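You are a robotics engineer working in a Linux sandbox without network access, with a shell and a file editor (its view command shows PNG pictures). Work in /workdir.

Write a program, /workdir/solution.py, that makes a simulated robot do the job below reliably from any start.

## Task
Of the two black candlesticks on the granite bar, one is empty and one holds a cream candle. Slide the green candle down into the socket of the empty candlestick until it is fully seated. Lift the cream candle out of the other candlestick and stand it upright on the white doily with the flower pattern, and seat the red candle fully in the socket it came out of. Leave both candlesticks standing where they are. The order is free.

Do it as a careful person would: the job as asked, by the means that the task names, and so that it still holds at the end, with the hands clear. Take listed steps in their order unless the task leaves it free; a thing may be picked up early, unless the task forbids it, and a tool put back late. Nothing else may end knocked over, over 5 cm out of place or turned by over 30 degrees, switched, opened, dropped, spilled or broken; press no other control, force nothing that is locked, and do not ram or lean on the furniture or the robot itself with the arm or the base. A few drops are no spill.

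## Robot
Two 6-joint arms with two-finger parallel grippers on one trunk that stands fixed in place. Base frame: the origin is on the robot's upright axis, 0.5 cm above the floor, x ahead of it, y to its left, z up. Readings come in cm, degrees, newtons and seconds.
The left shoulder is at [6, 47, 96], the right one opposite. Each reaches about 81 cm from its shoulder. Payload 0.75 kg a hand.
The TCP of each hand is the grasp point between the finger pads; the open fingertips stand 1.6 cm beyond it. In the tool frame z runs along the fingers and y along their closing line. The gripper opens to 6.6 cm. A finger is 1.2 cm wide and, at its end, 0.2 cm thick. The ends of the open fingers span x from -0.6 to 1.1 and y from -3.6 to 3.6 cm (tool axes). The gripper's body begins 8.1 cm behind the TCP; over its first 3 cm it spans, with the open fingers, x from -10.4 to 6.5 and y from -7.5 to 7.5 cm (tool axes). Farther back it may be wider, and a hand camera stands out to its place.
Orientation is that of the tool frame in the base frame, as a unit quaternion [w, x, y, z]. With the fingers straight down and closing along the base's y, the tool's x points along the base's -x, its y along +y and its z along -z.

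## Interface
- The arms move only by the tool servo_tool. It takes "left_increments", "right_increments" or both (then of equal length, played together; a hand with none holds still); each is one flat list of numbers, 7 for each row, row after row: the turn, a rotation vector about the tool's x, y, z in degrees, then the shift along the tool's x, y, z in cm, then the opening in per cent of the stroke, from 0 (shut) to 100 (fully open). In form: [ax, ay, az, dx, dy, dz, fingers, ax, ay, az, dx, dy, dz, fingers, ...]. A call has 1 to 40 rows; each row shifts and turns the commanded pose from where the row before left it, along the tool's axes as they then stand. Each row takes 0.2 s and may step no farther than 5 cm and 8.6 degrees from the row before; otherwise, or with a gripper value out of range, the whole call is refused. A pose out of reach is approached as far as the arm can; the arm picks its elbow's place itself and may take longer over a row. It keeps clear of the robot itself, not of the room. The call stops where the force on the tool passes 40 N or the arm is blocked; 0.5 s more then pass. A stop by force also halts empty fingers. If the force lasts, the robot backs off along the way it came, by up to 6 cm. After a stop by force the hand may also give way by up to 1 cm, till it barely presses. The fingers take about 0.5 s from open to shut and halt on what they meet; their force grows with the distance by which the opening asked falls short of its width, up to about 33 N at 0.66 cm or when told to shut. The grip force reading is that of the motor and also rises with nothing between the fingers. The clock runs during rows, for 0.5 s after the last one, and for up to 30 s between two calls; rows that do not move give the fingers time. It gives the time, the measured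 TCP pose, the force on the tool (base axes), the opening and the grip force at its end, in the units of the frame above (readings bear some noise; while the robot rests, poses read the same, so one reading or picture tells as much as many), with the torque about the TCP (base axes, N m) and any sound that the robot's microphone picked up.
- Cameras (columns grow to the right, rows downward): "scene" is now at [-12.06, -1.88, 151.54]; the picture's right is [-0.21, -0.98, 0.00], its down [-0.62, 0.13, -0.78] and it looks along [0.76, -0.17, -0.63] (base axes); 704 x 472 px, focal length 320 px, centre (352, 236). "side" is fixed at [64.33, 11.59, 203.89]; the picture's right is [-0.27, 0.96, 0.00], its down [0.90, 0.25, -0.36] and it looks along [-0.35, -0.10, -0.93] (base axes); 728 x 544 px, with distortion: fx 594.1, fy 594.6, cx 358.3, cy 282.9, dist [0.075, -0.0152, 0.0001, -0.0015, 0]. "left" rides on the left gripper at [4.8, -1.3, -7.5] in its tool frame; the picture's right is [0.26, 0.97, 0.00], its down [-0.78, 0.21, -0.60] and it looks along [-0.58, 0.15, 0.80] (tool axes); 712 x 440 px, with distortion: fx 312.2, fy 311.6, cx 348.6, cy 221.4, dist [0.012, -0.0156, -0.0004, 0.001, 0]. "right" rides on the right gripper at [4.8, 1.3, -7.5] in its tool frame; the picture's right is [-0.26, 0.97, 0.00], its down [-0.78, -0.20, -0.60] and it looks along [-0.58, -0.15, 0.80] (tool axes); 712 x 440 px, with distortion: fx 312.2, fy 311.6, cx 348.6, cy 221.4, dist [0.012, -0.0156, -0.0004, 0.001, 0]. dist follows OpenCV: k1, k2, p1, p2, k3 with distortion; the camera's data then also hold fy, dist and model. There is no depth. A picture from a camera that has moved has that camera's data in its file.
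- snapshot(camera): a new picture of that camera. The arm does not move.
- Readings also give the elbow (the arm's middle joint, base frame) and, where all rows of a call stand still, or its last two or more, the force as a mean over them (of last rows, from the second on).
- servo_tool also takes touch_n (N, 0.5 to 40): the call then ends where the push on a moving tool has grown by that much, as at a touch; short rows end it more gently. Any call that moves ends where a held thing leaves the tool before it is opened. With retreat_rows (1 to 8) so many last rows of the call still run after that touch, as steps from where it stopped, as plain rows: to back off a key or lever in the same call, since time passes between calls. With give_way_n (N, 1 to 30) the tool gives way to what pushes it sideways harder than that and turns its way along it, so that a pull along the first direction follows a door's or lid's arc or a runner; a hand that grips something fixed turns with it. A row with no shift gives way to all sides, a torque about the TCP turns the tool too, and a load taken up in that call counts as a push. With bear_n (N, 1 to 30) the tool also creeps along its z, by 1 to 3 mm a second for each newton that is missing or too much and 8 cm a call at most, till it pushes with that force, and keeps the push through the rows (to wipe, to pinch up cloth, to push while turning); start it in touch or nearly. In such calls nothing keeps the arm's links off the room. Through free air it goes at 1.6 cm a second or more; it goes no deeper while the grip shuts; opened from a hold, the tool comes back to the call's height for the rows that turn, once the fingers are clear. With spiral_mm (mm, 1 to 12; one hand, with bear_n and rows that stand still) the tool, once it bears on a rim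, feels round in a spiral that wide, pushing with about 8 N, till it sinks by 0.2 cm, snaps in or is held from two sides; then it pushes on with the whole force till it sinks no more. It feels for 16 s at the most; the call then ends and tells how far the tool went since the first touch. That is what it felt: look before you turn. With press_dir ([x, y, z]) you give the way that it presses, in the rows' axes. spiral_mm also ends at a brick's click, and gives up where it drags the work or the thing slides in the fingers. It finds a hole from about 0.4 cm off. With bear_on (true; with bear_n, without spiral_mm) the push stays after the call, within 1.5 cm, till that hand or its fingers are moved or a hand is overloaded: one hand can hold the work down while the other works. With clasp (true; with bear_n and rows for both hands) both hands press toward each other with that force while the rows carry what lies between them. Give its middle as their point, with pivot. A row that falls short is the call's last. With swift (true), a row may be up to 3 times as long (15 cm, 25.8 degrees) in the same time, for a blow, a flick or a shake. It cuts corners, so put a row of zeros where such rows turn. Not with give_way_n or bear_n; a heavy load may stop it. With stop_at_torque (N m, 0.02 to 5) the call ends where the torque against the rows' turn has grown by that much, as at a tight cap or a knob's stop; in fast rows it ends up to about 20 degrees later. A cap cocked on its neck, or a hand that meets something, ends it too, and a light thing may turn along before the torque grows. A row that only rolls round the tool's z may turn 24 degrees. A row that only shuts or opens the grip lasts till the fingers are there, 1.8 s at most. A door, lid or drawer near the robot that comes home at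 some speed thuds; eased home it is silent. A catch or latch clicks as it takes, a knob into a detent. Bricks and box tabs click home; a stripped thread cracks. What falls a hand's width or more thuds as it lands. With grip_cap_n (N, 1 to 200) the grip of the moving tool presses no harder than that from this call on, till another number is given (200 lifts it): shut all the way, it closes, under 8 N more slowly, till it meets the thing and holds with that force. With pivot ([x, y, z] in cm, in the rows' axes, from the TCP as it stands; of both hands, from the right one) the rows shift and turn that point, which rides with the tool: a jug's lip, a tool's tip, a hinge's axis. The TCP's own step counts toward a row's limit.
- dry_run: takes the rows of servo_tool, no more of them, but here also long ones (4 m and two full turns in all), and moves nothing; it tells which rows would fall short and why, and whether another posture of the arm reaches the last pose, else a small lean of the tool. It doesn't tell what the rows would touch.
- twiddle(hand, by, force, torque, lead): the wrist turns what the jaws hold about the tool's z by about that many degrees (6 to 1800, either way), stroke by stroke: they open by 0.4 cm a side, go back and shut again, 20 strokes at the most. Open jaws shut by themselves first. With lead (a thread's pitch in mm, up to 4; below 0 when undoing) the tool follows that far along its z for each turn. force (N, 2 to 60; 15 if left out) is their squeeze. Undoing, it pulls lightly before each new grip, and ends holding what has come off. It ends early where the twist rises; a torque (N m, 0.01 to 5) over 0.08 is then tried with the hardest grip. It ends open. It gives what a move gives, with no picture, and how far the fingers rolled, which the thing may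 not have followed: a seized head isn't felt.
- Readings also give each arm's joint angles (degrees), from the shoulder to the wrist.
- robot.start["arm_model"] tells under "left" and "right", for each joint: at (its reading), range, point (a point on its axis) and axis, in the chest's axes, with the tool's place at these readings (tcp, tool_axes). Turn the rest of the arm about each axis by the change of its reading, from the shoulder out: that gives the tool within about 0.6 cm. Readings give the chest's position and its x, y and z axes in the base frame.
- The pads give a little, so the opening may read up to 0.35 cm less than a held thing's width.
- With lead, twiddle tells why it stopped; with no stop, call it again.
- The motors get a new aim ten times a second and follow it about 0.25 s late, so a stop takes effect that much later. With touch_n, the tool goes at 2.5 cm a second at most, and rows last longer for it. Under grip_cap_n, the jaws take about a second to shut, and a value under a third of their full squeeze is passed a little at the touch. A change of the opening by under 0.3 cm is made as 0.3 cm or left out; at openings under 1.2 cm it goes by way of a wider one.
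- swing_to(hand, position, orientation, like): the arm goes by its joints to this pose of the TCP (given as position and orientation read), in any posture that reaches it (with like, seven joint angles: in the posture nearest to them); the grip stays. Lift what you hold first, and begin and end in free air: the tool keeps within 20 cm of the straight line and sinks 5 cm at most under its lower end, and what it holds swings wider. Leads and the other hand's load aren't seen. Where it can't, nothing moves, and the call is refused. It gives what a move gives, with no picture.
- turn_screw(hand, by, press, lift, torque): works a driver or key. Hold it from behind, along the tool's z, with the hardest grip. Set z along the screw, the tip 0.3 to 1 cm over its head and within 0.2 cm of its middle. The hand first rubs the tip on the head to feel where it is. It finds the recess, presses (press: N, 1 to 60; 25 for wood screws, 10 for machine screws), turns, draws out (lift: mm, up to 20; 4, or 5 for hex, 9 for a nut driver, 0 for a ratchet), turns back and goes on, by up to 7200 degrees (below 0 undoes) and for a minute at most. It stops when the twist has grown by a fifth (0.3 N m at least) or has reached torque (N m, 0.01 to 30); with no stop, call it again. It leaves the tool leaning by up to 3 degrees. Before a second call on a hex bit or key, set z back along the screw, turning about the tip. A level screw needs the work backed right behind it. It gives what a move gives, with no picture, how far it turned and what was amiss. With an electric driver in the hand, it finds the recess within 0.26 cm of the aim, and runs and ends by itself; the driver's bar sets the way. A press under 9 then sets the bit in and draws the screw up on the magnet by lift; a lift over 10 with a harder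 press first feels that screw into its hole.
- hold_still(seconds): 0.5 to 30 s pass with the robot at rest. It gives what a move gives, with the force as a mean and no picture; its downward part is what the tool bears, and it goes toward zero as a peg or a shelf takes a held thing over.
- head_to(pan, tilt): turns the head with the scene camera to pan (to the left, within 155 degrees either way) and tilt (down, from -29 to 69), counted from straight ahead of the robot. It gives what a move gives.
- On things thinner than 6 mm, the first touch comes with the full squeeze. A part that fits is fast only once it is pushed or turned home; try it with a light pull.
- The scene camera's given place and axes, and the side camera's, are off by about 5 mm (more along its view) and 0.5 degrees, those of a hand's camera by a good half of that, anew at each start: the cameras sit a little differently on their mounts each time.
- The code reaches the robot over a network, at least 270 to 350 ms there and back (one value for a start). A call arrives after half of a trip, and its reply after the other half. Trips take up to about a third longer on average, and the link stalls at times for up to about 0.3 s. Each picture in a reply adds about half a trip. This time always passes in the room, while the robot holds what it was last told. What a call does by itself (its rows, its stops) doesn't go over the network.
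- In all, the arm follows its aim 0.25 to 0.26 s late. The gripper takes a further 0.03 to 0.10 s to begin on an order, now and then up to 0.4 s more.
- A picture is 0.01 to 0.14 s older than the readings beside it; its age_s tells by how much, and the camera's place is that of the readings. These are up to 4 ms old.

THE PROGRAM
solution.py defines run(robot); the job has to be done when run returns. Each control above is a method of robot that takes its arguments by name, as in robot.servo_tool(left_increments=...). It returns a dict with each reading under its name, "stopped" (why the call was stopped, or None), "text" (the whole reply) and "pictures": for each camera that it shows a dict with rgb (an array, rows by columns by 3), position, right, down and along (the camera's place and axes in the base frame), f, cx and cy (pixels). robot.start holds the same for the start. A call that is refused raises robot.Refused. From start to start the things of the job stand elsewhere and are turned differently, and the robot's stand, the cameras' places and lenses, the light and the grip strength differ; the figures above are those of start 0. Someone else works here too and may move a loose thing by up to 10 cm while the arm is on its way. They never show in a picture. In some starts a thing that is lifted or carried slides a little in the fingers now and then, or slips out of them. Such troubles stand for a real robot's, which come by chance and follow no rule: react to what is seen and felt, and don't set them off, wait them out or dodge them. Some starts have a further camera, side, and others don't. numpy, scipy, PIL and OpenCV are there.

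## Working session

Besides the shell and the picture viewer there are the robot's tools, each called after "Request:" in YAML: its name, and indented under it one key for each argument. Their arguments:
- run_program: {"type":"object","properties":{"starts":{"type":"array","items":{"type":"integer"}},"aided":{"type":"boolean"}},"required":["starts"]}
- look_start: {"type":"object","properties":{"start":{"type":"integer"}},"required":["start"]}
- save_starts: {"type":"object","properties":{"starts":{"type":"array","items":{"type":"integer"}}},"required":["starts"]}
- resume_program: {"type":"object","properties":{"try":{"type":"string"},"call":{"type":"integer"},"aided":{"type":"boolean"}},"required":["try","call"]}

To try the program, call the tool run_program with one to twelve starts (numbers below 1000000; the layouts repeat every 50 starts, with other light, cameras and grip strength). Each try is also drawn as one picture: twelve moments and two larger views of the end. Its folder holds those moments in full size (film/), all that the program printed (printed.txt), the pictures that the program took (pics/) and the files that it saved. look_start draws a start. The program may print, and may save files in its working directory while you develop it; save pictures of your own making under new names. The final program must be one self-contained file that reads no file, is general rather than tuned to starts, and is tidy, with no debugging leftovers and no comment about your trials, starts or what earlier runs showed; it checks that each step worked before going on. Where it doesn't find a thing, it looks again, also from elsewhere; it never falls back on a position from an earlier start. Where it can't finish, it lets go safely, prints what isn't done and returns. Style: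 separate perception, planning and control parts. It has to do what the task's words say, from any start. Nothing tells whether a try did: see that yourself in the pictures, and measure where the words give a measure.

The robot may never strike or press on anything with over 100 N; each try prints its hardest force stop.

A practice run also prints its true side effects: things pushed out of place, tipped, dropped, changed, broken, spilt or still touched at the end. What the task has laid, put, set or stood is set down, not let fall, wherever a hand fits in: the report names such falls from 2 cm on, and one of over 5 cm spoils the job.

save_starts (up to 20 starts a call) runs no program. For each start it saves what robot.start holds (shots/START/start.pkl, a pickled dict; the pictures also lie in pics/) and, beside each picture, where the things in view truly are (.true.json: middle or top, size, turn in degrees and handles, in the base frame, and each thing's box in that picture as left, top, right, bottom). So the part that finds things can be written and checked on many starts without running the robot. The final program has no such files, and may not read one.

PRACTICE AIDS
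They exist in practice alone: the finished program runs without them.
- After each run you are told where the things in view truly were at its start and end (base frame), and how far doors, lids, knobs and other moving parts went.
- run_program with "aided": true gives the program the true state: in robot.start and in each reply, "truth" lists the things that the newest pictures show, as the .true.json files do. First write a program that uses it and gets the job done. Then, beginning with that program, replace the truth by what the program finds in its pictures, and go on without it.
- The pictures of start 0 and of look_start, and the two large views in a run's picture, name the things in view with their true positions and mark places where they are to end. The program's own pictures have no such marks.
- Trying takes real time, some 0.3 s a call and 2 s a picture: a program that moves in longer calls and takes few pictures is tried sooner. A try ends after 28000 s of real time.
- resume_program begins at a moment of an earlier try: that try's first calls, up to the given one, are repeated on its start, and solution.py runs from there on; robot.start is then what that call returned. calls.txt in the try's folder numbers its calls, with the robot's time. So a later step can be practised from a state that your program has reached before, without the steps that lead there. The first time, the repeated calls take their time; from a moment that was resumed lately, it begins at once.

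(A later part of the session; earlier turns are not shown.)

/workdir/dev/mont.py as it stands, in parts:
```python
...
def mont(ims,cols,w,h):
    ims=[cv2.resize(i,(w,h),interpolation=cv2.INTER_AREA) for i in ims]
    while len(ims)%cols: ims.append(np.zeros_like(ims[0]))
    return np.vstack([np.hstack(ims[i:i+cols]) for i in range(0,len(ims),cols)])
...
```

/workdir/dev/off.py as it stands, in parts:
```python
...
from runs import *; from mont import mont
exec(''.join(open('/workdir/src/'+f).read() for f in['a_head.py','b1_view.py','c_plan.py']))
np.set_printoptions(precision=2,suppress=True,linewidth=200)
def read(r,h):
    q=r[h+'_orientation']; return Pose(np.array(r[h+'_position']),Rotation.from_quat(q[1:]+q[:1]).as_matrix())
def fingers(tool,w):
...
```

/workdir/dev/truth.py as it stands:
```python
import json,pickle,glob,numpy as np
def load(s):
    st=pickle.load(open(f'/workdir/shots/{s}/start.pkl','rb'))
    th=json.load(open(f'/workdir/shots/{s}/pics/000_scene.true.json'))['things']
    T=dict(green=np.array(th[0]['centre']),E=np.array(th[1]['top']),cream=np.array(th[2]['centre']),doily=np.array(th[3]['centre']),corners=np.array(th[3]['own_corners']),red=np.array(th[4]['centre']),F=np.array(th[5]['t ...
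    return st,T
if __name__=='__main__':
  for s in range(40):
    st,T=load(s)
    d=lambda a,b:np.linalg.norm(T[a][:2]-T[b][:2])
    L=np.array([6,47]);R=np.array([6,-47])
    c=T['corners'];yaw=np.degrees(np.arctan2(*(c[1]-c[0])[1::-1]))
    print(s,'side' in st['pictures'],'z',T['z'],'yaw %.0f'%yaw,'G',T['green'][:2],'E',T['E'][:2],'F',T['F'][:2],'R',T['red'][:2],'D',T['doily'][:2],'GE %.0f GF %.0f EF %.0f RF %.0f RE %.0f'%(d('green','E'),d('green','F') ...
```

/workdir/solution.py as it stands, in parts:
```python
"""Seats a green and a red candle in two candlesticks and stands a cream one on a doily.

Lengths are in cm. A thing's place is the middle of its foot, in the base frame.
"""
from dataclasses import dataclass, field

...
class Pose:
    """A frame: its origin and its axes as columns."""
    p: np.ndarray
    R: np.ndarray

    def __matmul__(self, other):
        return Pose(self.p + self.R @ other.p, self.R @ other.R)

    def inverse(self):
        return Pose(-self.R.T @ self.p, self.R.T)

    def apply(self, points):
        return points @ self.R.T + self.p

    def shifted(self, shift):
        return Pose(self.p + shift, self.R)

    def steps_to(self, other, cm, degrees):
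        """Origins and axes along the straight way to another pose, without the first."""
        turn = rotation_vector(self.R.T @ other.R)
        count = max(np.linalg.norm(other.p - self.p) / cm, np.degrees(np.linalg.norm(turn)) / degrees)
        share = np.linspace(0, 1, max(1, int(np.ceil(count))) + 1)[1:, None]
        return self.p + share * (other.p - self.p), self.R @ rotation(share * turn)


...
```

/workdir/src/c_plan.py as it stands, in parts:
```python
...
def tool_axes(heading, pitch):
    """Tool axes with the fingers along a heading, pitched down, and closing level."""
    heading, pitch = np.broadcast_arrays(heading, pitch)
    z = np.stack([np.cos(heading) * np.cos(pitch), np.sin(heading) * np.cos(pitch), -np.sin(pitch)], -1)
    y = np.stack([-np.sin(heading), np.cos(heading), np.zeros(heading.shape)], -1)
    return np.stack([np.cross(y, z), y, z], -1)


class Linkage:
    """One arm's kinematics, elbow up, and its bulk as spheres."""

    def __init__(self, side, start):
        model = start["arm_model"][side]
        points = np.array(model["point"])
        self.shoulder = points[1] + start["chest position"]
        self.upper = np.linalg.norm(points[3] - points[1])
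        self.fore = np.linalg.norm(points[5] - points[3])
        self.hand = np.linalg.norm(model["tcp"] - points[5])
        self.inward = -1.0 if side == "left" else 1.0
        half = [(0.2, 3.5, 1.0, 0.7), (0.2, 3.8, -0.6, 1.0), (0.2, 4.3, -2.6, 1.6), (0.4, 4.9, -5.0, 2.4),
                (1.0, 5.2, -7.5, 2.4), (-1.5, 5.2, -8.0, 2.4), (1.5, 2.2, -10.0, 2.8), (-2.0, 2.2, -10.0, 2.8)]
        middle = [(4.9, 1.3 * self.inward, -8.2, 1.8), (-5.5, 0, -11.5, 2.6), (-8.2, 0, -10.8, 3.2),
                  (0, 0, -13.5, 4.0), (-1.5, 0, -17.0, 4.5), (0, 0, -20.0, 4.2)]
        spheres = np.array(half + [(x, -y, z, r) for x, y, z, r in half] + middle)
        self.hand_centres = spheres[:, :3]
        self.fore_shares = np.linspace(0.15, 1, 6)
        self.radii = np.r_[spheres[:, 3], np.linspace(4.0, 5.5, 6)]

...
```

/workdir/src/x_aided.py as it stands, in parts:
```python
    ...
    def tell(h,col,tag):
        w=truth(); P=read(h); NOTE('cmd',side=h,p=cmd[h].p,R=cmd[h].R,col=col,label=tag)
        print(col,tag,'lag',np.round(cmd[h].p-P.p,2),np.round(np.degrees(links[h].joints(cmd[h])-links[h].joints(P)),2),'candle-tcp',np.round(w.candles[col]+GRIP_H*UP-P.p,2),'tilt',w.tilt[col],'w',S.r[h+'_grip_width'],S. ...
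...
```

View /workdir/dev/m.png

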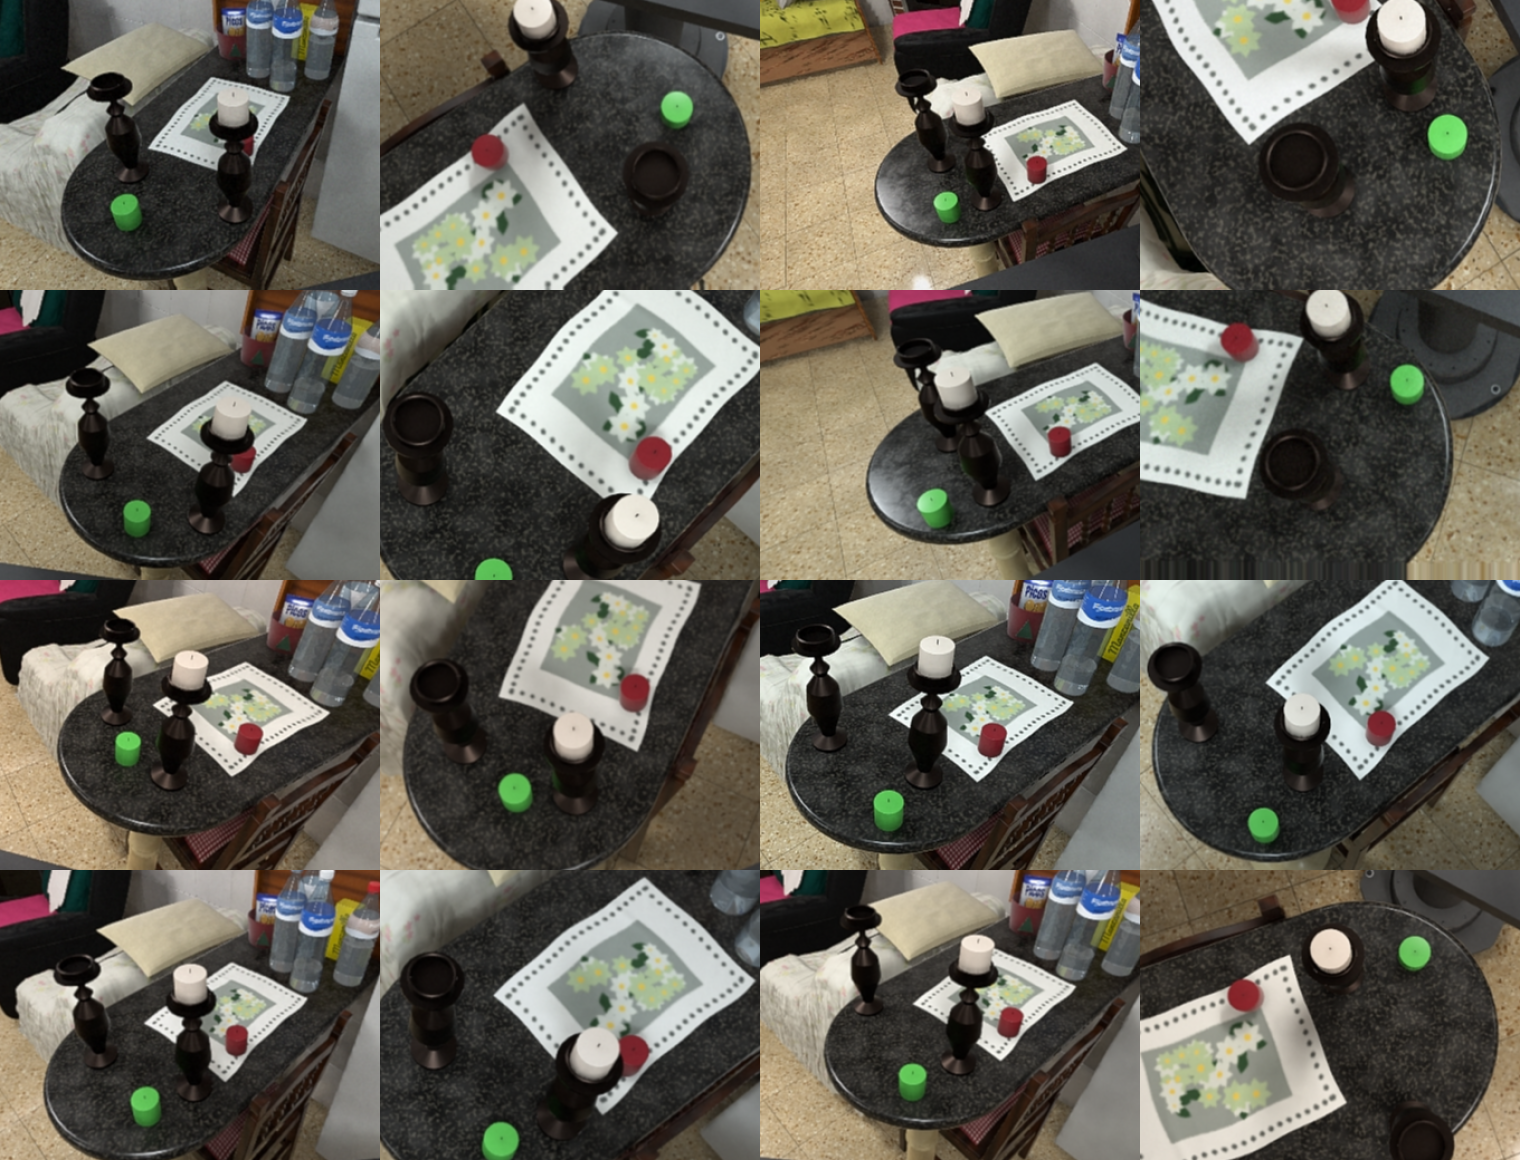

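```bash
cd /workdir && mkdir -p old && cp src/*.py old/ && sed -i "s#/workdir/src/#/workdir/old/#" dev/off.py && cat > src/a_head.py <<'E'
"""Seats a green and a red candle in two candlesticks and stands a cream one on a doily.

Lengths are in cm, angles in radians unless named otherwise. A thing's frame has its origin
in the middle of its foot and z along its axis.
"""
from dataclasses import dataclass
from functools import cached_property

import cv2
import numpy as np
from scipy.spatial.transform import Rotation

UP = np.array([0.0, 0.0, 1.0])
CANDLE_R, CANDLE_H = 2.68, 5.42
STICK_R, RING_R, SEAT_H, RIM_H = 4.46, 3.36, 25.14, 26.53
DOILY_HALF = np.array([19.1, 14.0])
SIDES = ("left", "right")
CANDLES = ("green", "cream", "red")
STICKS = ("first candlestick", "second candlestick")


# ------------------------------------------------------------------ geometry

def unit(v):
    return v / np.maximum(np.linalg.norm(v, axis=-1, keepdims=True), 1e-12)


def ramp(value, zero, one):
    return np.clip((value - zero) / (one - zero), 0, 1)


def rotation(vector):
    return Rotation.from_rotvec(vector).as_matrix()


def rotation_vector(matrix):
    return Rotation.from_matrix(matrix).as_rotvec()


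def turn_between(a, b):
    """The rotation vector of the smallest turn from direction a to direction b."""
    cross = np.cross(a, b)
    return unit(cross) * np.arctan2(np.linalg.norm(cross), a @ b)


@dataclass
class Pose:
    """A frame: its origin and its axes as columns."""
    p: np.ndarray
    R: np.ndarray

    @staticmethod
    def upright(x, y, z):
        return Pose(np.array([x, y, z], float), np.eye(3))

    def __matmul__(self, other):
        return Pose(self.p + self.R @ other.p, self.R @ other.R)

    def inverse(self):
        return Pose(-self.R.T @ self.p, self.R.T)

    def apply(self, points):
        return points @ self.R.T + self.p

    def shifted(self, shift):
        return Pose(self.p + shift, self.R)

    def twisted(self, twist, pivot):
        """Turned by twist[3:] about a pivot and shifted by twist[:3]."""
        turn = rotation(twist[3:])
        return Pose(pivot + turn @ (self.p - pivot) + twist[:3], turn @ self.R)

    def twist_to(self, other, pivot):
        turn = other.R @ self.R.T
        return np.r_[other.p - pivot - turn @ (self.p - pivot), rotation_vector(turn)]

    def steps_to(self, other, cm, degrees):
        """Poses along the straight way to another pose, without the first."""
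        twist = self.twist_to(other, self.p)
        count = 1 + int(max(np.linalg.norm(twist[:3]) / cm, np.degrees(np.linalg.norm(twist[3:])) / degrees))
        return [self.twisted(twist * (k + 1) / count, self.p) for k in range(count)]


def tool_axes(heading, pitch):
    """Tool axes with the fingers along a heading, pitched down, and closing level."""
    heading, pitch = np.broadcast_arrays(heading, pitch)
    z = np.stack([np.cos(heading) * np.cos(pitch), np.sin(heading) * np.cos(pitch), -np.sin(pitch)], -1)
    y = np.stack([-np.sin(heading), np.cos(heading), np.zeros(heading.shape)], -1)
    return np.stack([np.cross(y, z), y, z], -1)


class Linkage:
    """One arm's kinematics, elbow up, and its bulk as spheres."""

    def __init__(self, side, start):
        model = start["arm_model"][side]
        points = np.array(model["point"])
        self.shoulder = points[1] + start["chest position"]
        self.upper = np.linalg.norm(points[3] - points[1])
        self.fore = np.linalg.norm(points[5] - points[3])
        self.hand = np.linalg.norm(model["tcp"] - points[5])
        self.inward = -1.0 if side == "left" else 1.0
        half = [(0.2, 3.5, 1.0, 0.7), (0.2, 3.8, -0.6, 1.0), (0.2, 4.3, -2.6, 1.6), (0.4, 4.9, -5.0, 2.4),
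                (1.0, 5.2, -7.5, 2.4), (-1.5, 5.2, -8.0, 2.4), (1.5, 2.2, -10.0, 2.8), (-2.0, 2.2, -10.0, 2.8)]
        middle = [(4.9, 1.3 * self.inward, -8.2, 1.8), (-5.5, 0, -11.5, 2.6), (-8.2, 0, -10.8, 3.2),
                  (0, 0, -13.5, 4.0), (-1.5, 0, -17.0, 4.5), (0, 0, -20.0, 4.2)]
        spheres = np.array(half + [(x, -y, z, r) for x, y, z, r in half] + middle)
        self.hand_centres = spheres[:, :3]
        self.fore_shares = np.linspace(0.15, 1, 6)
        self.radii = np.r_[spheres[:, 3], np.linspace(4.0, 5.5, 6)]

    def solve(self, p, R):
        """Joint angles, wrist and elbow for arrays of tool poses."""
        wrist = p - self.hand * R[..., 2]
        w = wrist - self.shoulder
        swing = np.arctan2(w[..., 1], w[..., 0])
        span = np.linalg.norm(w, axis=-1)
        lean = np.arctan2(np.hypot(w[..., 0], w[..., 1]), w[..., 2])

        def corner(near, far):
            return np.arccos(np.clip((near ** 2 + span ** 2 - far ** 2) / (2 * near * span), -1, 1))

        upper, fore = lean - corner(self.upper, self.fore), lean + corner(self.fore, self.upper)
        frame = tool_axes(swing, fore - np.pi / 2)
        M = np.swapaxes(frame, -1, -2) @ R
        joints = np.stack([swing, upper, fore - upper, np.arctan2(M[..., 1, 2], M[..., 0, 2]),
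                           np.arccos(np.clip(M[..., 2, 2], -1, 1)), np.arctan2(M[..., 2, 1], -M[..., 2, 0])], -1)
        return joints, wrist, wrist - self.fore * frame[..., 2]

    def joints(self, pose):
        return self.solve(pose.p, pose.R)[0]

    def pose(self, q):
        frame = tool_axes(q[0], q[1] + q[2] - np.pi / 2)
        R = frame @ Rotation.from_euler("ZYZ", q[3:]).as_matrix()
        elbow = self.shoulder + self.upper * tool_axes(q[0], q[1] - np.pi / 2)[:, 2]
        return Pose(elbow + self.fore * frame[:, 2] + self.hand * R[:, 2], R)

    def bulk(self, p, R):
        """Centres of the spheres that hold the hand and the forearm."""
        _, wrist, elbow = self.solve(p, R)
        hand = p[..., None, :] + self.hand_centres @ np.swapaxes(R, -1, -2)
        fore = wrist[..., None, :] + self.fore_shares[:, None] * (elbow - wrist)[..., None, :]
        return np.concatenate([hand, fore], -2)


E
cat > src/b1_view.py <<'E'
# ------------------------------------------------------- perception: pictures

# Turned shapes, as (radius, height) from the foot up.
CANDLE_SHAPE = np.array([(0, 0), (CANDLE_R, 0), (CANDLE_R, CANDLE_H), (0, CANDLE_H)])
STICK_SHAPE = np.array([(0, 0), (4.0, 0), (4.0, 1.0), (1.49, 2.48), (1.96, 4.89), (3.76, 9.97), (3.26, 14.91),
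                        (1.2, 17.93), (1.95, 19.43), (0.78, 20.96), (0.78, 23.57), (STICK_R, 24.44),
                        (STICK_R, 24.94), (RING_R, 24.94), (RING_R, RIM_H), (0, RIM_H)])


class Body:
    """A candle or candlestick at a pose in a camera's frame."""

    def __init__(self, name, pose):
        self.shape, self.colour = (CANDLE_SHAPE, name) if name in CANDLES else (STICK_SHAPE, "black")
        self.foot, self.axis = pose.p, pose.R[:, 2]
        self.eye_height = -self.foot @ self.axis
        out = -self.foot - self.eye_height * self.axis
        self.eye_distance, self.toward = np.linalg.norm(out), unit(out)
        self.across = np.cross(self.axis, self.toward)

    def rings(self, arc=np.pi):
        """Points round the shape's circles, up to arc either way from the side that faces the camera."""
        angle = np.linspace(-arc, arc, 41)[:, None]
        circle = np.cos(angle) * self.toward + np.sin(angle) * self.across
        return self.foot + self.shape[:, 1, None, None] * self.axis + self.shape[:, 0, None, None] * circle

    def solids(self, arc=np.pi):
        rings = self.rings(arc)
        return np.concatenate([rings[1:-2], rings[2:-1]], 1)

    def inside(self, points):
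        """Surface points drawn well into the body."""
        height = ((points - self.foot) @ self.axis)[:, None]
        out = points - self.foot - height * self.axis
        return self.foot + np.clip(height, 0.8, self.shape[-1, 1] - 0.8) * self.axis + 0.6 * out

    def contour(self, step):
        """Points where sight lines graze the surface, step radians apart, with tangents and outward directions."""
        far, height = self.eye_distance, self.eye_height
        r, h = self.shape.T
        along = unit(np.diff(self.shape, axis=0))
        normal = np.column_stack([along[:, 1], -along[:, 0]])
        level = normal[:, 0] * r[:-1] - normal[:, 1] * (height - h[:-1])
        sight = np.maximum(np.hypot(far, height - h), 3)
        rows = []
        for i in range(1, len(r) - 1):
            if along[i - 1] @ normal[i] > 1e-3:
                angle = np.linspace(0, 2 * np.pi, int(2 * np.pi * r[i] / step / sight[i]) + 4, endpoint=False)
                faces = normal[i - 1:i + 1, :1] * far * np.cos(angle) > level[i - 1:i + 1, None]
                outward = normal[i - 1] + normal[i]
                rows += [(r[i], h[i], a, 0, 0, 1, *outward) for a in angle[faces[0] != faces[1]]]
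            if abs(level[i]) < normal[i, 0] * far:
                angle = np.arccos(level[i] / (normal[i, 0] * far))
                length = np.hypot(r[i + 1] - r[i], h[i + 1] - h[i])
                count = int(length * far / step / sight[i] ** 2)
                rows += [(*(self.shape[i] + along[i] * length * (k + 0.5) / count), a, *along[i], 0, *normal[i])
                         for k in range(count) for a in (angle, -angle)]
        r, h, angle, t_out, t_up, t_round, n_out, n_up = np.array(rows).reshape(-1, 8).T[..., None]
        out = np.cos(angle) * self.toward + np.sin(angle) * self.across
        return (self.foot + r * out + h * self.axis,
                t_out * out + t_up * self.axis + t_round * np.cross(self.axis, out),
                n_out * out + n_up * self.axis)


@dataclass
class Fit:
    """The twist that lays a body on its picture, the covariance that is left, and how well it fits (0 to 1)."""
    twist: np.ndarray
    covariance: np.ndarray
    quality: float


class View:
    """A picture, freed of lens distortion and set in a blank margin."""
    MARGIN = 80

    def __init__(self, picture):
        rgb = np.asarray(picture["rgb"], np.float32)
        axes = np.column_stack([picture["right"], picture["down"], picture["along"]])
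        self.stated = Pose(np.array(picture["position"], float), Rotation.from_matrix(axes).as_matrix())
        self.focal = np.array([picture["f"], picture.get("fy") or picture["f"]])
        self.centre = np.array([picture["cx"], picture["cy"]]) - 0.5 + self.MARGIN
        self.size = np.array(rgb.shape[1::-1]) + 2 * self.MARGIN
        lens, canvas = (np.vstack([np.column_stack([np.diag(self.focal), self.centre - margin]), UP])
                        for margin in (self.MARGIN, 0))
        dist = np.zeros(5) if picture.get("dist") is None else np.array(picture["dist"], float)
        maps = cv2.initUndistortRectifyMap(lens, dist, None, canvas, self.size.tolist(), cv2.CV_32FC1)
        self.valid = cv2.remap(np.ones(rgb.shape[:2], np.uint8), *maps, cv2.INTER_NEAREST) > 0
        palest = rgb.min(-1)
        white = np.median(rgb[palest >= np.percentile(palest, 75)], axis=0) + 1
        rgb = cv2.remap(rgb * (white.mean() / white), *maps, cv2.INTER_LINEAR, borderMode=cv2.BORDER_REPLICATE)
        self.white = min(white.mean(), 190)
        self.tone = np.sqrt(cv2.GaussianBlur(rgb, (0, 0), 0.7) + 4)

    @cached_property
    def tints(self):
        """For each colour, how far each pixel has it (0 to 1)."""
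        red, green, blue = cv2.split(2 * np.log(self.tone))
        light = self.tone.max(-1) ** 2 / self.white
        chroma = np.maximum(abs(green - red), abs(green - blue))
        return {"green": ramp(green - red, 0.2, 0.45) * ramp(green - blue, 0.15, 0.35) * ramp(light, 0.15, 0.3),
                "red": ramp(red - green, 0.15, 0.5) * ramp(green - blue, 0.15, 0.03) * ramp(light, 0.12, 0.24),
                "cream": ramp(chroma, 0.3, 0.15) * ramp(light, 0.25, 0.45),
                "black": ramp(light, 0.7, 0.25)}

    @cached_property
    def edges(self):
        """How distinct an edge runs across each of eight directions: sharp maps and widened ones."""
        gx, gy = (cv2.Sobel(self.tone, cv2.CV_32F, *order, scale=1 / 8) for order in ((1, 0), (0, 1)))
        xx, xy, yy = (np.einsum("ijk,ijk->ij", a, b) for a, b in ((gx, gx), (gx, gy), (gy, gy)))
        angles = np.arange(8, dtype=np.float32) * np.pi / 8
        slopes = [np.sqrt(abs(xx * c * c + 2 * xy * c * s + yy * s * s))
                  for c, s in zip(np.cos(angles), np.sin(angles))]
        excess = [np.maximum(slopes[k] - slopes[k - 4], 0) ** 2 for k in range(8)]
        return [np.array([cv2.GaussianBlur(cv2.dilate(e / (e + 0.2), np.ones((width, width))), (0, 0), width / 3)
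                          for e in excess]) for width in (3, 7)]

    def project(self, points):
        return self.centre + self.focal * points[..., :2] / np.maximum(points[..., 2:], 0.3)

    def index(self, pixels):
        nearest = np.clip(np.round(pixels), 0, self.size - 1).astype(int)
        return nearest[..., 1], nearest[..., 0]

    def paint(self, image, solids, value):
        """Fills in convex solids, each given by its corners."""
        for corners in solids:
            if corners[:, 2].max() > 1:
                pixels = np.round(4 * np.clip(self.project(corners), -8000, 8000)).astype(np.int32)
                cv2.fillConvexPoly(image, cv2.convexHull(pixels), float(value), shift=2)
        return image

    def outline(self, body, clear=None):
        """Points, pixels and outward normals of a body's silhouette, within the mask clear if given."""
        points, tangents, outward = body.contour(2.5 / self.focal[0])
        pixels = self.project(points)
        plane = np.cross(points, tangents)
        normals = unit(plane[:, :2] * np.sign((plane * outward).sum(-1, keepdims=True)))
        silhouette = self.paint(np.zeros(self.valid.shape, np.uint8), body.solids(), 1)
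        keep = (silhouette[self.index(pixels + 2.5 * normals)] == 0) & (points[:, 2] > 2)
        keep &= ((pixels > 0) & (pixels < self.size)).all(-1)
        if clear is not None:
            keep &= clear[self.index(pixels)]
        return points[keep], pixels[keep], normals[keep]

    def likeness(self, body, clear, twists, pivot):
        """A rough measure of how well the body fits after each of many twists."""
        points, _, normals = self.outline(body)
        if len(points) < 8:
            return np.zeros(len(twists))
        stride = 1 + len(points) // 90
        points, normals = points[::stride], normals[::stride]
        turns = np.swapaxes(rotation(twists[:, 3:]), 1, 2)
        rim, core = (self.index(self.project((p - pivot) @ turns + pivot + twists[:, None, :3]))
                     for p in (points, body.inside(points)))
        direction = np.round(np.arctan2(normals[:, 1], normals[:, 0]) * 8 / np.pi).astype(int) % 8
        edges = self.edges[int(np.linalg.norm(points.mean(0)) < 40)][(direction, *rim)]
        edge, tint = ((values * clear[at]).sum(1) / (clear[at].sum(1) + 0.1 * len(points))
                      for values, at in ((edges, rim), (self.tints[body.colour][core], core)))
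        return edge * tint

    def nearest_edges(self, pixels, normals, reach):
        """For each outline pixel, the offset along its normal to the likeliest edge, and how distinct that is."""
        offsets = np.arange(-np.ceil(2 * reach) - 2, np.ceil(2 * reach) + 2.1, 0.5)
        lines = pixels[:, None] + offsets[:, None] * normals[:, None]
        run = normals[:, None, ::-1] * [1, -1]
        tones = sum(cv2.remap(self.tone, np.float32(lines + k * run), None, cv2.INTER_LINEAR) for k in (-1, 0, 1)) / 3
        slope = np.linalg.norm(tones[:, 3:-1] - tones[:, 1:-3], axis=-1)
        steep = np.linalg.norm(tones[:, 2:] ** 2 - tones[:, :-2] ** 2, axis=-1)
        before, here, after = steep[:, :-2], steep[:, 1:-1], steep[:, 2:]
        distinct = ((here >= before) & (here > after)) * slope ** 2 / (slope ** 2 + 0.2)
        best = (distinct * slope ** 0.25 * np.exp(-0.5 * (offsets[2:-2] / reach) ** 2)).argmax(1)
        pick = np.arange(len(best)), best
        bend = np.minimum(before[pick] - 2 * here[pick] + after[pick], -1e-6)
        fine = np.clip(0.25 * (before[pick] - after[pick]) / bend, -0.25, 0.25)
        inner, outer = (tones[pick[0], np.clip(best + k, 0, len(offsets) - 1)].mean(-1) for k in (-2, 6))
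        glare = 0.48 * (outer - inner) / (outer + inner)
        return offsets[2:-2][best] + fine + glare, distinct[pick]

    def refine(self, body_at, clear, twist, pivot, prior):
        """Draws a twisted body's outline onto the nearest edges, by robust least squares."""
        stiffness = np.linalg.inv(prior)
        for reach in (5, 3.5, 2.5, 1.8, 1.4, 1.2)[2 * int(np.linalg.norm(pivot) > 40):]:
            body = body_at(twist)
            points, pixels, normals = self.outline(body, clear)
            if len(points) < 6:
                return Fit(twist, prior, 0.0)
            offsets, distinct = self.nearest_edges(pixels, normals, reach)
            slant = -(normals * (pixels - self.centre)).sum(1)
            by_shift = np.column_stack([normals * self.focal, slant]) / points[:, 2:]
            J = np.column_stack([by_shift, np.cross(points - pivot - twist[:3], by_shift)])
            step = np.zeros(6)
            for _ in range(4):
                weighted = J.T * 0.5 * distinct / (1 + (2 * (offsets - J @ step) / reach) ** 2) ** 2
                covariance = np.linalg.inv(weighted @ J + stiffness)
                step = covariance @ (weighted @ offsets - stiffness @ twist)
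            twist = twist + step
        on_edge = (distinct * np.exp(-0.5 * ((offsets - J @ step) / 0.6) ** 2)).sum() / (len(points) + 8)
        core = self.index(self.project(body.inside(points)))
        tint = (self.tints[body.colour][core] * clear[core]).sum() / max(clear[core].sum(), 1)
        return Fit(twist, covariance, on_edge * ramp(tint, 0.2, 0.75))

    def fit(self, body_at, clear, pivot, prior):
        """The best fit of a body whose twist about the pivot has the covariance prior."""
        random = np.random.default_rng(0)
        scale = np.linalg.cholesky(prior).T
        best = np.zeros((1, 6))
        for width, count in ((1.3, 3000), (0.3, 40)):
            draws = (best + width * random.standard_normal((count, len(best), 6))).reshape(-1, 6)
            merit = self.likeness(body_at(np.zeros(6)), clear, draws @ scale, pivot)
            best = draws[np.argsort(-merit * np.exp(-0.004 * (draws ** 2).sum(1)))[:40]]
        starts = [np.zeros(6)]
        for twist in best @ scale:
            apart = self.project(pivot + np.array(starts)[:, :3]) - self.project(pivot + twist[:3])
            if len(starts) < 4 and np.linalg.norm(apart, axis=1).min() > 1.5:
                starts.append(twist)
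        return max((self.refine(body_at, clear, twist, pivot, prior) for twist in starts), key=lambda f: f.quality)


E
cat > src/b2_world.py <<'E'
# ---------------------------------------------------------- perception: world

def spread(cm, degrees):
    """Standard deviations of a twist."""
    return np.r_[np.broadcast_to(cm, 3), np.radians(np.broadcast_to(degrees, 3))]


class Belief:
    """A tree of frames with six unknown errors each, all in one Gaussian. A hand's errors are its joints'."""

    def __init__(self, names, links):
        self.slots = {name: slice(6 * i, 6 * i + 6) for i, name in enumerate((*links, *names))}
        self.x = np.zeros(6 * len(self.slots))
        self.P = np.zeros((len(self.x), len(self.x)))
        self.links, self.joints, self.mounts = links, {}, {}

    def __contains__(self, name):
        return name in self.mounts

    def parent(self, name):
        return self.mounts[name][0] if name in self else None

    def mount(self, name, parent, pose, deviations):
        slot = self.slots[name]
        self.mounts[name] = (parent, pose)
        self.x[slot] = self.P[slot] = self.P[:, slot] = 0
        self.loosen(name, deviations)

    def loosen(self, name, deviations):
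        self.P[self.slots[name], self.slots[name]] += np.diag(deviations ** 2)

    def forget(self, name):
        self.mounts.pop(name, None)
        for child in [child for child in self.mounts if self.parent(child) == name]:
            self.forget(child)

    def saved(self):
        return self.x.copy(), self.P.copy(), dict(self.mounts)

    def restore(self, saved):
        self.x, self.P, self.mounts = saved[0].copy(), saved[1].copy(), dict(saved[2])

    def pose(self, name, x=None):
        """A frame's pose in the base frame."""
        error = (self.x if x is None else x)[self.slots[name]]
        if name in self.links:
            return self.links[name].pose(self.joints[name] + error)
        parent, mount = self.mounts[name]
        local = mount @ Pose(error[:3], rotation(error[3:]))
        return self.pose(parent, x) @ local if parent else local

    def relative(self, frame, name, x=None):
        return self.pose(frame, x).inverse() @ self.pose(name, x)

    def sensitivity(self, frame, name, pivot):
        """How the twist of name within frame depends on the errors."""
        G = np.zeros((6, len(self.x)))
        now = self.relative(frame, name)
        for node in (frame, name):
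            while node:
                for i in range(len(self.x))[self.slots[node]]:
                    nudged = self.x + 1e-5 * (np.arange(len(self.x)) == i)
                    G[:, i] = now.twist_to(self.relative(frame, name, nudged), pivot) / 1e-5
                node = self.parent(node)
        return G


@dataclass
class Shot:
    """A view, the frame of its camera, and the mask of what the robot doesn't hide in it."""
    eye: str
    view: View
    free: np.ndarray


class World(Belief):
    """Where the things, the hands and the cameras are, as the pictures tell."""
    SEEN = 0.3
    FINGER = np.array([(1.3, -0.1, 1.9), (-0.8, -0.1, 1.9), (1.3, 0.6, 1.9), (2.6, -0.1, -4.3), (3.2, -0.1, -5.6),
                       (-2.2, -0.1, -6.5), (2.6, 2.2, -4.3), (3.2, 2.2, -5.6), (-2.2, 2.2, -6.5), (2, 0, -7.5)])

    def __init__(self, links):
        eyes = [camera + " camera" for camera in ("scene", "side", *SIDES)]
        super().__init__(("bar", "doily", *eyes, *STICKS, *CANDLES), links)
        self.openings = {}
        self.mount("bar", None, Pose.upright(0, 0, 87), spread((0, 0, 2.5), 0))
        for side in links:
            self.loosen(side, np.radians([1.4, 1.0, 1.2, 3.0, 2.5, 3.0]))

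    def things(self):
        return [name for name in (*STICKS, *CANDLES) if name in self]

    def missing(self):
        return [name for name in (*STICKS, *CANDLES, "doily") if name not in self]

    def note_arm(self, side, joints, opening):
        travel = min(np.abs(joints - self.joints.get(side, joints)).max(), 1.0)
        self.loosen(side, np.radians([0.1, 0.15, 0.15, 0.3, 0.3, 0.3]) * np.sqrt(travel))
        self.joints[side], self.openings[side] = joints, opening

    def rest(self, name, support, place, cm):
        """Notes that a thing stands on the bar or in a candlestick, within cm of a place."""
        x, y, _ = place - self.pose(support).p
        self.mount(name, support, Pose.upright(x, y, SEAT_H * (support in STICKS)), spread((cm, cm, 0.04), 0.1))

    def shot(self, camera, picture):
        view, eye = View(picture), camera + " camera"
        if camera in SIDES:
            if eye not in self:
                mount = self.links[camera].pose(self.joints[camera]).inverse() @ view.stated
                self.mount(eye, camera, mount, spread((0.15, 0.15, 0.25), 0.25))
        elif eye not in self or not np.allclose(self.mounts[eye][1].R, view.stated.R, atol=2e-3):
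            self.mount(eye, None, view.stated, spread((0.3, 0.3, 0.5), 0.35))
        hidden = np.zeros(view.valid.shape, np.uint8)
        to_eye = self.pose(eye).inverse()
        ball = unit(np.random.default_rng(0).standard_normal((60, 3)))
        for side, link in self.links.items():
            tool = self.pose(side)
            if side == camera:
                finger = self.FINGER + [0, self.openings[side] / 2, 0]
                solids = tool.apply(np.array([finger, finger * [1, -1, 1]]))
            else:
                solids = link.bulk(tool.p, tool.R)[:, None] + (link.radii[:, None, None] + 1.2) * ball
            view.paint(hidden, to_eye.apply(solids), 1)
        return Shot(eye, view, view.valid & (hidden == 0))

    def depth(self, shot, name, place):
        """The order in which things hide each other: by level distance, a raised candle before its candlestick."""
        raised = name in CANDLES and place[2] > self.pose("bar").p[2] + SEAT_H - 1
        return np.linalg.norm((place - self.pose(shot.eye).p)[:2]) - 2.0 * raised

    def depth_map(self, shot, without):
        layers = []
        for name in self.things():
            if name != without:
                body, depth = Body(name, self.relative(shot.eye, name)), self.depth(shot, name, self.pose(name).p)
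                layers.append((depth, body.solids()))
                if name in STICKS:
                    layers.append((depth - RING_R, body.solids(np.pi / 2)[-1:]))
        depths = np.full(shot.free.shape, 1e3, np.float32)
        for depth, solids in sorted(layers, key=lambda layer: -layer[0]):
            shot.view.paint(depths, solids, depth)
        return cv2.erode(np.where(shot.free, depths, np.float32(-1e3)), np.ones((5, 5)))

    def match(self, shot, name):
        """Fits a thing near where it is believed to be and learns from it. Gives the quality; None if hidden."""
        view = shot.view
        clear = self.depth_map(shot, name) > self.depth(shot, name, self.pose(name).p)
        body = Body(name, self.relative(shot.eye, name))
        points = view.outline(body, clear)[0]
        if len(points) < 12 or len(points) * 2.5 * np.median(points[:, 2]) / view.focal[0] < 4.0:
            return None
        pivot = points.mean(0)
        G = self.sensitivity(shot.eye, name, pivot)
        noise = np.diag(spread(0.015 + 0.0004 * np.linalg.norm(pivot), 0.2) ** 2)
        noise[:3, :3] += 0.005 ** 2 * np.outer(pivot, pivot)
        prior = G @ self.P @ G.T + noise
        stiffness = np.linalg.inv(prior)
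        gain = self.P @ G.T @ stiffness

        def body_at(twist):
            pose = self.relative(shot.eye, name, self.x + gain @ twist)
            return Body(name, pose.twisted(noise @ stiffness @ twist, pivot))

        fit = view.fit(body_at, clear, pivot, prior)
        if fit.quality >= self.SEEN:
            self.x = self.x + gain @ fit.twist
            self.P = self.P - gain @ (prior - fit.covariance) @ gain.T
            self.P = (self.P + self.P.T) / 2
        return fit.quality

    def choose(self, shots, name, guesses):
        """Tries each guess, a function that mounts the thing, and keeps the one that the shots bear out best."""
        before = self.saved()
        best = (0.0, before)
        for guess in guesses:
            self.restore(before)
            guess()
            qualities = [self.match(shot, name) for shot in shots]
            support = sum(quality - self.SEEN for quality in qualities if quality is not None)
            if support > best[0]:
                best = (support, self.saved())
        self.restore(best[1])
        return best[0] > 0

    def candidates(self, shot, name, count=3):
        """The places on the bar where a thing looks likeliest to stand."""
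        to_eye, depths = self.pose(shot.eye).inverse(), self.depth_map(shot, name)
        tile = np.mgrid[-5:5:0.5, -5:5:0.5, 0:1].reshape(3, -1).T
        twists = np.column_stack([tile @ to_eye.R.T, 0 * tile])
        places, merits = [], []
        for middle in np.mgrid[20:91:10, -45:46:10, 0:1].reshape(3, -1).T + self.pose("bar").p:
            body = Body(name, to_eye @ Pose.upright(*middle))
            places.append(middle + tile)
            merits.append(shot.view.likeness(body, depths > self.depth(shot, name, middle), twists, body.foot))
        places, merits = np.concatenate(places), np.concatenate(merits)
        for other in self.things():
            if other != name and self.parent(other) == "bar":
                merits[np.linalg.norm(places - self.pose(other).p, axis=1) < 5] = 0
        found = []
        while len(found) < count and merits.max() > 0.12:
            found.append(places[merits.argmax()])
            merits[np.linalg.norm(places - found[-1], axis=1) < 3] = 0
        return found

    def find(self, shots, name):
        """Searches the whole bar for a thing."""
        guesses = [partial(self.rest, name, "bar", place, 1.5)
                   for shot in shots for place in self.candidates(shot, name)]
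        return self.choose(shots, name, guesses)

    def find_in_socket(self, shots, name):
        taken = [self.parent(candle) for candle in CANDLES if candle != name]
        guesses = [partial(self.rest, name, stick, self.pose(stick).p, 0.2)
                   for stick in STICKS if stick in self and stick not in taken]
        return self.choose(shots, name, guesses)

    def find_doily(self, shots):
        """Finds the doily as a white border with dark stone around it. Its x points away from the robot."""
        grid = np.moveaxis(np.mgrid[0:120, -70:70, 0:1][..., 0], 0, -1) + self.pose("bar").p
        light, weight = np.zeros((2, *grid.shape[:2]), np.float32)
        for shot in shots:
            at = shot.view.index(shot.view.project(self.pose(shot.eye).inverse().apply(grid)))
            clear = self.depth_map(shot, None)[at] > 999
            light += clear * ramp(shot.view.tone[at].min(-1) ** 2 / shot.view.white, 0.3, 0.95)
            weight += clear
        offsets = np.moveaxis(np.mgrid[-27:28, -27:28, 0:1][..., 0], 0, -1)
        best = (0.5, None)
        for yaw in np.radians(np.arange(0, 180, 2)):
            inset = (DOILY_HALF - abs(offsets @ rotation(yaw * UP))[..., :2]).min(-1)
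            border, around = (cv2.filter2D(light, -1, band) / (cv2.filter2D(weight, -1, band) + 20)
                              for band in (np.float32(abs(inset - 2.5) < 2.5), np.float32(abs(inset + 1.5) < 1.5)))
            at = np.unravel_index((border - around).argmax(), border.shape)
            if (border - around)[at] > best[0]:
                backward = grid[at] @ rotation(yaw * UP)[:, 0] < 0
                best = ((border - around)[at], Pose(grid[at] * [1, 1, 0], rotation((yaw + np.pi * backward) * UP)))
        if best[1] is not None:
            self.mount("doily", "bar", best[1], spread(0, 0))

    def survey(self, shots):
        """Looks for all that is missing."""
        for name in ("green", *STICKS, "red"):
            if name not in self:
                self.find(shots, name)
            if "cream" not in self:
                self.find_in_socket(shots, "cream")
        if "doily" not in self:
            self.find_doily(shots)


E
sed -i 's/from functools import cached_property/from functools import cached_property, partial/' src/a_head.py
cat > dev/surv.py <<'E'
import sys,time; sys.path.insert(0,'/workdir/dev')
from truth import load; from mont import mont
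exec(''.join(open('/workdir/src/'+f).read() for f in['a_head.py','b1_view.py','b2_world.py']))
np.set_printoptions(precision=2,suppress=True,linewidth=200)
def read(r,h):
    q=r[h+'_orientation']; return Pose(np.array(r[h+'_position']),Rotation.from_quat(q[1:]+q[:1]).as_matrix())
def make(st):
    w=World({h:Linkage(h,st) for h in SIDES})
    for h in SIDES: w.note_arm(h,w.links[h].joints(read(st,h)),6.6)
    return w
if __name__=='__main__':
  cv2.setNumThreads(1)
  cams=sys.argv[2].split(',')
  om=World.match; LOG=[]
  def m(self,shot,name):
    q=om(self,shot,name); LOG.append((name,q,self.pose(name).p)); return q
  World.match=m
  for k in eval('np.r_[%s]'%sys.argv[1]):
    st,T=load(k); t=time.time(); w=make(st); shots=[w.shot(c,st['pictures'][c]) for c in cams]; LOG.clear(); w.survey(shots); out=[]
    def err(n,p): return min(np.linalg.norm((T[a]-p)[:2]) for a in (['E','F'] if n in STICKS else [n]))
    for n in(*STICKS,*CANDLES,'doily'):
        good=[q for a,q,p in LOG if a==n and q is not None and err(n,p)<2.5]; bad=[q for a,q,p in LOG if a==n and q is not None and err(n,p)>=2.5]
        out.append('%s %s q%.2f/%.2f'%(n[:2],'%.1f'%err(n,w.pose(n).p) if n in w else 'XXX',max(good+[0]),max(bad+[0])))
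    c=T['corners']; ye=np.degrees(np.arccos(unit(c[1]-c[0])@w.pose('doily').R[:,0])) if 'doily' in w else -1
    print('%2d'%k,' | '.join(out)[:-11],'yaw %.0f'%ye,'z %.2f'%(w.pose('bar').p[2]-T['z']),'%.0fs'%(time.time()-t),flush=True)
E
export OMP_NUM_THREADS=1 OPENBLAS_NUM_THREADS=1; (python3 dev/surv.py 0:20 scene > /tmp/a.txt 2>&1 & python3 dev/surv.py 20:40 scene > /tmp/b.txt 2>&1; wait; cat /tmp/a.txt /tmp/b.txt)
```

```text
 0 fi 1.0 q0.72/0.30 | se 0.8 q0.57/0.32 | gr 0.8 q0.76/0.00 | cr XXX q0.28/0.06 | re XXX q0.00/0.00 | do 1.6 yaw 1 z -0.24 2s
 1 fi 1.1 q0.79/0.33 | se 1.2 q0.76/0.39 | gr 1.1 q0.72/0.67 | cr 1.2 q0.73/0.09 | re 1.3 q0.70/0.11 | do 1.4 yaw 1 z 0.24 2s
 2 fi 0.4 q0.75/0.37 | se 0.4 q0.71/0.34 | gr 0.5 q0.78/0.51 | cr 0.4 q0.67/0.16 | re 0.6 q0.76/0.00 | do 1.1 yaw 1 z 0.08 2s
 3 fi 0.7 q0.71/0.33 | se 0.8 q0.58/0.32 | gr 0.8 q0.58/0.50 | cr 0.7 q0.63/0.23 | re 0.9 q0.77/0.15 | do 1.4 yaw 2 z 0.62 2s
 4 fi 1.0 q0.67/0.31 | se 1.1 q0.64/0.28 | gr 1.0 q0.80/0.00 | cr 1.0 q0.55/0.00 | re 1.1 q0.76/0.00 | do 0.9 yaw 3 z 0.02 2s
 5 fi 0.8 q0.73/0.32 | se 0.7 q0.62/0.33 | gr 0.8 q0.68/0.00 | cr XXX q0.23/0.00 | re 0.8 q0.78/0.16 | do 1.4 yaw 2 z 0.01 2s
 6 fi 0.4 q0.61/0.39 | se 18.6 q0.00/0.35 | gr 0.3 q0.74/0.00 | cr XXX q0.00/0.12 | re 0.3 q0.73/0.38 | do 0.6 yaw 1 z 0.75 2s
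 7 fi 0.9 q0.65/0.31 | se 0.7 q0.58/0.34 | gr 0.8 q0.78/0.00 | cr 0.6 q0.69/0.00 | re 0.7 q0.71/0.00 | do 0.6 yaw 1 z 0.78 2s
 8 fi 0.6 q0.71/0.00 | se 0.6 q0.66/0.36 | gr 0.5 q0.81/0.00 | cr 0.6 q0.74/0.06 | re 0.7 q0.78/0.00 | do 0.6 yaw 2 z 1.11 2s
 9 fi 1.0 q0.70/0.35 | se 1.0 q0.70/0.34 | gr 1.1 q0.77/0.53 | cr 1.0 q0.74/0.13 | re 1.0 q0.80/0.28 | do 0.6 yaw 3 z -0.27 3s
10 fi 0.9 q0.68/0.35 | se 0.9 q0.62/0.33 | gr 0.9 q0.78/0.00 | cr XXX q0.26/0.00 | re 1.0 q0.63/0.00 | do 1.9 yaw 2 z 0.17 2s
11 fi 0.9 q0.69/0.38 | se 0.8 q0.57/0.39 | gr 0.9 q0.78/0.62 | cr 0.8 q0.44/0.09 | re 0.9 q0.71/0.22 | do 0.7 yaw 2 z 0.57 2s
12 fi 0.8 q0.68/0.30 | se 0.7 q0.66/0.31 | gr 0.7 q0.80/0.00 | cr 0.7 q0.60/0.04 | re 0.8 q0.74/0.00 | do 1.4 yaw 3 z 0.17 2s
13 fi 0.1 q0.68/0.35 | se 0.1 q0.69/0.35 | gr 0.2 q0.78/0.00 | cr 0.2 q0.71/0.22 | re 0.3 q0.78/0.19 | do 0.1 yaw 3 z -0.29 2s
14 fi 0.9 q0.74/0.25 | se 0.8 q0.70/0.29 | gr 0.8 q0.79/0.56 | cr 0.8 q0.59/0.02 | re 1.1 q0.74/0.00 | do 0.9 yaw 1 z 0.23 2s
15 fi 0.7 q0.57/0.26 | se 0.7 q0.50/0.29 | gr 0.8 q0.67/0.44 | cr 0.7 q0.38/0.00 | re 0.8 q0.72/0.11 | do 0.4 yaw 1 z 0.58 2s
16 fi 1.7 q0.72/0.33 | se 13.2 q0.00/0.34 | gr 1.6 q0.56/0.48 | cr XXX q0.00/0.15 | re 1.8 q0.76/0.00 | do 1.8 yaw 2 z 0.63 2s
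17 fi 0.6 q0.61/0.32 | se 14.1 q0.00/0.33 | gr 0.6 q0.74/0.00 | cr XXX q0.00/0.08 | re 0.9 q0.75/0.22 | do 1.5 yaw 1 z 0.15 2s
18 fi 1.2 q0.64/0.31 | se 1.0 q0.56/0.34 | gr 1.0 q0.77/0.00 | cr 0.9 q0.73/0.00 | re 1.3 q0.75/0.19 | do 1.7 yaw 2 z -0.42 2s
19 fi 0.8 q0.71/0.33 | se 0.5 q0.69/0.34 | gr 0.7 q0.76/0.00 | cr 0.5 q0.73/0.01 | re 0.6 q0.78/0.33 | do 0.5 yaw 1 z 0.52 2s
20 fi 0.8 q0.73/0.32 | se 0.7 q0.59/0.32 | gr 0.7 q0.80/0.00 | cr 0.6 q0.76/0.09 | re 0.9 q0.75/0.20 | do 1.1 yaw 2 z -0.31 2s
21 fi 0.8 q0.80/0.37 | se 0.8 q0.73/0.35 | gr 0.8 q0.80/0.00 | cr 0.8 q0.71/0.14 | re 0.8 q0.77/0.26 | do 1.0 yaw 2 z -0.05 2s
22 fi 0.4 q0.76/0.34 | se 0.4 q0.75/0.34 | gr 0.4 q0.80/0.00 | cr 0.4 q0.71/0.00 | re 0.4 q0.71/0.00 | do 0.6 yaw 2 z -0.16 2s
23 fi 1.0 q0.73/0.30 | se 1.3 q0.67/0.31 | gr 1.0 q0.79/0.00 | cr 1.1 q0.75/0.00 | re 1.3 q0.78/0.26 | do 2.1 yaw 3 z -0.31 2s
24 fi 0.2 q0.73/0.36 | se 0.2 q0.62/0.36 | gr 0.2 q0.82/0.00 | cr 0.2 q0.66/0.00 | re 0.2 q0.79/0.26 | do 0.2 yaw 2 z 0.61 2s
25 fi 0.5 q0.77/0.35 | se 0.5 q0.72/0.32 | gr 0.6 q0.82/0.00 | cr 0.5 q0.76/0.00 | re 0.6 q0.80/0.28 | do 1.1 yaw 1 z 0.18 2s
26 fi 0.9 q0.70/0.35 | se 0.8 q0.66/0.36 | gr 0.9 q0.79/0.00 | cr 0.9 q0.75/0.00 | re 1.2 q0.77/0.27 | do 1.8 yaw 1 z 0.02 2s
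27 fi 1.5 q0.69/0.31 | se 1.2 q0.60/0.29 | gr 1.3 q0.62/0.57 | cr 1.2 q0.46/0.12 | re 1.1 q0.70/0.16 | do 1.2 yaw 2 z -0.16 2s
28 fi 0.9 q0.75/0.34 | se 0.8 q0.46/0.33 | gr 0.9 q0.69/0.45 | cr 0.8 q0.73/0.03 | re 0.8 q0.75/0.17 | do 0.8 yaw 1 z -0.58 2s
29 fi 1.0 q0.70/0.35 | se 1.0 q0.57/0.37 | gr 1.0 q0.75/0.45 | cr 0.9 q0.57/0.02 | re 1.0 q0.76/0.12 | do 1.4 yaw 1 z -0.51 2s
30 fi 1.4 q0.69/0.36 | se 1.2 q0.65/0.33 | gr 1.2 q0.78/0.00 | cr 1.2 q0.72/0.00 | re 1.4 q0.73/0.17 | do 1.6 yaw 0 z 0.45 2s
31 fi 0.9 q0.67/0.34 | se 0.6 q0.55/0.32 | gr 0.7 q0.78/0.00 | cr XXX q0.29/0.13 | re 0.7 q0.60/0.27 | do 1.5 yaw 1 z -0.29 2s
32 fi 1.4 q0.75/0.38 | se 19.8 q0.00/0.40 | gr 1.1 q0.79/0.00 | cr XXX q0.00/0.15 | re 1.1 q0.64/0.18 | do 2.1 yaw 1 z -0.10 2s
33 fi 0.6 q0.76/0.36 | se 0.5 q0.69/0.38 | gr 0.5 q0.80/0.00 | cr 0.5 q0.67/0.04 | re 0.8 q0.72/0.00 | do 1.0 yaw 2 z 0.01 2s
34 fi 1.4 q0.71/0.40 | se 1.7 q0.67/0.39 | gr 1.5 q0.78/0.73 | cr 1.4 q0.70/0.00 | re 1.6 q0.77/0.33 | do 2.2 yaw 0 z 0.48 2s
35 fi 0.7 q0.74/0.30 | se 0.6 q0.65/0.32 | gr 0.5 q0.79/0.00 | cr 0.6 q0.73/0.00 | re 0.7 q0.73/0.12 | do 1.3 yaw 2 z -0.27 2s
36 fi 0.4 q0.70/0.34 | se 0.4 q0.64/0.35 | gr 0.4 q0.77/0.00 | cr 0.4 q0.74/0.00 | re 0.5 q0.78/0.30 | do 0.6 yaw 1 z 0.03 2s
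37 fi 0.7 q0.68/0.00 | se 0.7 q0.67/0.32 | gr 0.7 q0.78/0.73 | cr 0.7 q0.74/0.00 | re 0.8 q0.78/0.34 | do 1.3 yaw 0 z 0.05 2s
38 fi 0.3 q0.71/0.38 | se 11.3 q0.00/0.36 | gr 0.4 q0.79/0.00 | cr XXX q0.00/0.13 | re 0.4 q0.62/0.25 | do 0.8 yaw 0 z -0.25 2s
39 fi 0.1 q0.73/0.36 | se 0.0 q0.69/0.37 | gr 0.2 q0.78/0.00 | cr 0.0 q0.72/0.09 | re 0.2 q0.79/0.21 | do 0.2 yaw 1 z 0.48 2s
```

```bash
cd /workdir && cat > /tmp/d.py <<'E'
import sys; sys.path.insert(0,'/workdir/dev')
from surv import *
ims=[]
for k in (6,16,17,32,38,0):
    st,T=load(k); w=make(st); sh=w.shot('scene',st['pictures']['scene']); w.find([sh],'green'); w.find([sh],STICKS[0])
    c=w.candidates(sh,STICKS[1],12); print(k,T['E'],T['F'],w.pose(STICKS[0]).p,[round(min(np.linalg.norm((T[a]-p)[:2]) for a in 'EF')) for p in c])
    v=sh.view; im=np.uint8((v.tone*15.9).clip(0,255))[:,:,::-1].copy()
    for p in c[:2]:
        for q in v.outline(Body(STICKS[0],w.pose(sh.eye).inverse()@Pose.upright(*p)))[1]: im[int(q[1]+.5),int(q[0]+.5)]=(0,255,255)
    u=v.project(w.pose(sh.eye).inverse().apply(np.array([45,0,98.]))); ims.append(cv2.getRectSubPix(im,(220,200),tuple(map(float,u))))
cv2.imwrite('dev/m.png',mont(ims,3,500,450))
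E
python3 /tmp/d.py
```

```text
6 [ 55.    8.8 112.2] [ 34.4   2.9 112.2] [54.84  9.04 87.57] [22, 18, 24, 7, 12, 10, 0, 16, 19, 6, 18, 21]
16 [ 52.6  12.5 111.9] [ 30.2   0.7 111.9] [50.79 12.39 87.51] [13, 19, 18, 14, 7, 9, 20, 12, 2, 16, 12, 22]
17 [ 54.7  -3.2 112.1] [ 43.5  -8.9 112.1] [53.85 -3.95 87.3 ] [15, 8, 11, 1, 5, 25, 24, 25, 16, 6, 12, 25]
32 [ 58.5  15.5 111.5] [ 31.8  -6.6 111.5] [59.93 15.65 86.23] [20, 17, 11, 15, 11, 12, 12, 19, 16, 12, 13, 1]
38 [ 44.8  21.5 112.4] [ 33.8  -2.9 112.4] [44.47 21.5  86.98] [11, 14, 15, 12, 12, 15, 13, 1, 20, 17, 16, 12]
0 [ 52.7  11.6 111.6] [ 36.3 -10.7 111.6] [53.83 11.77 86.2 ] [1, 17, 11, 12, 10, 12, 15, 15, 20, 14, 8, 16]
```

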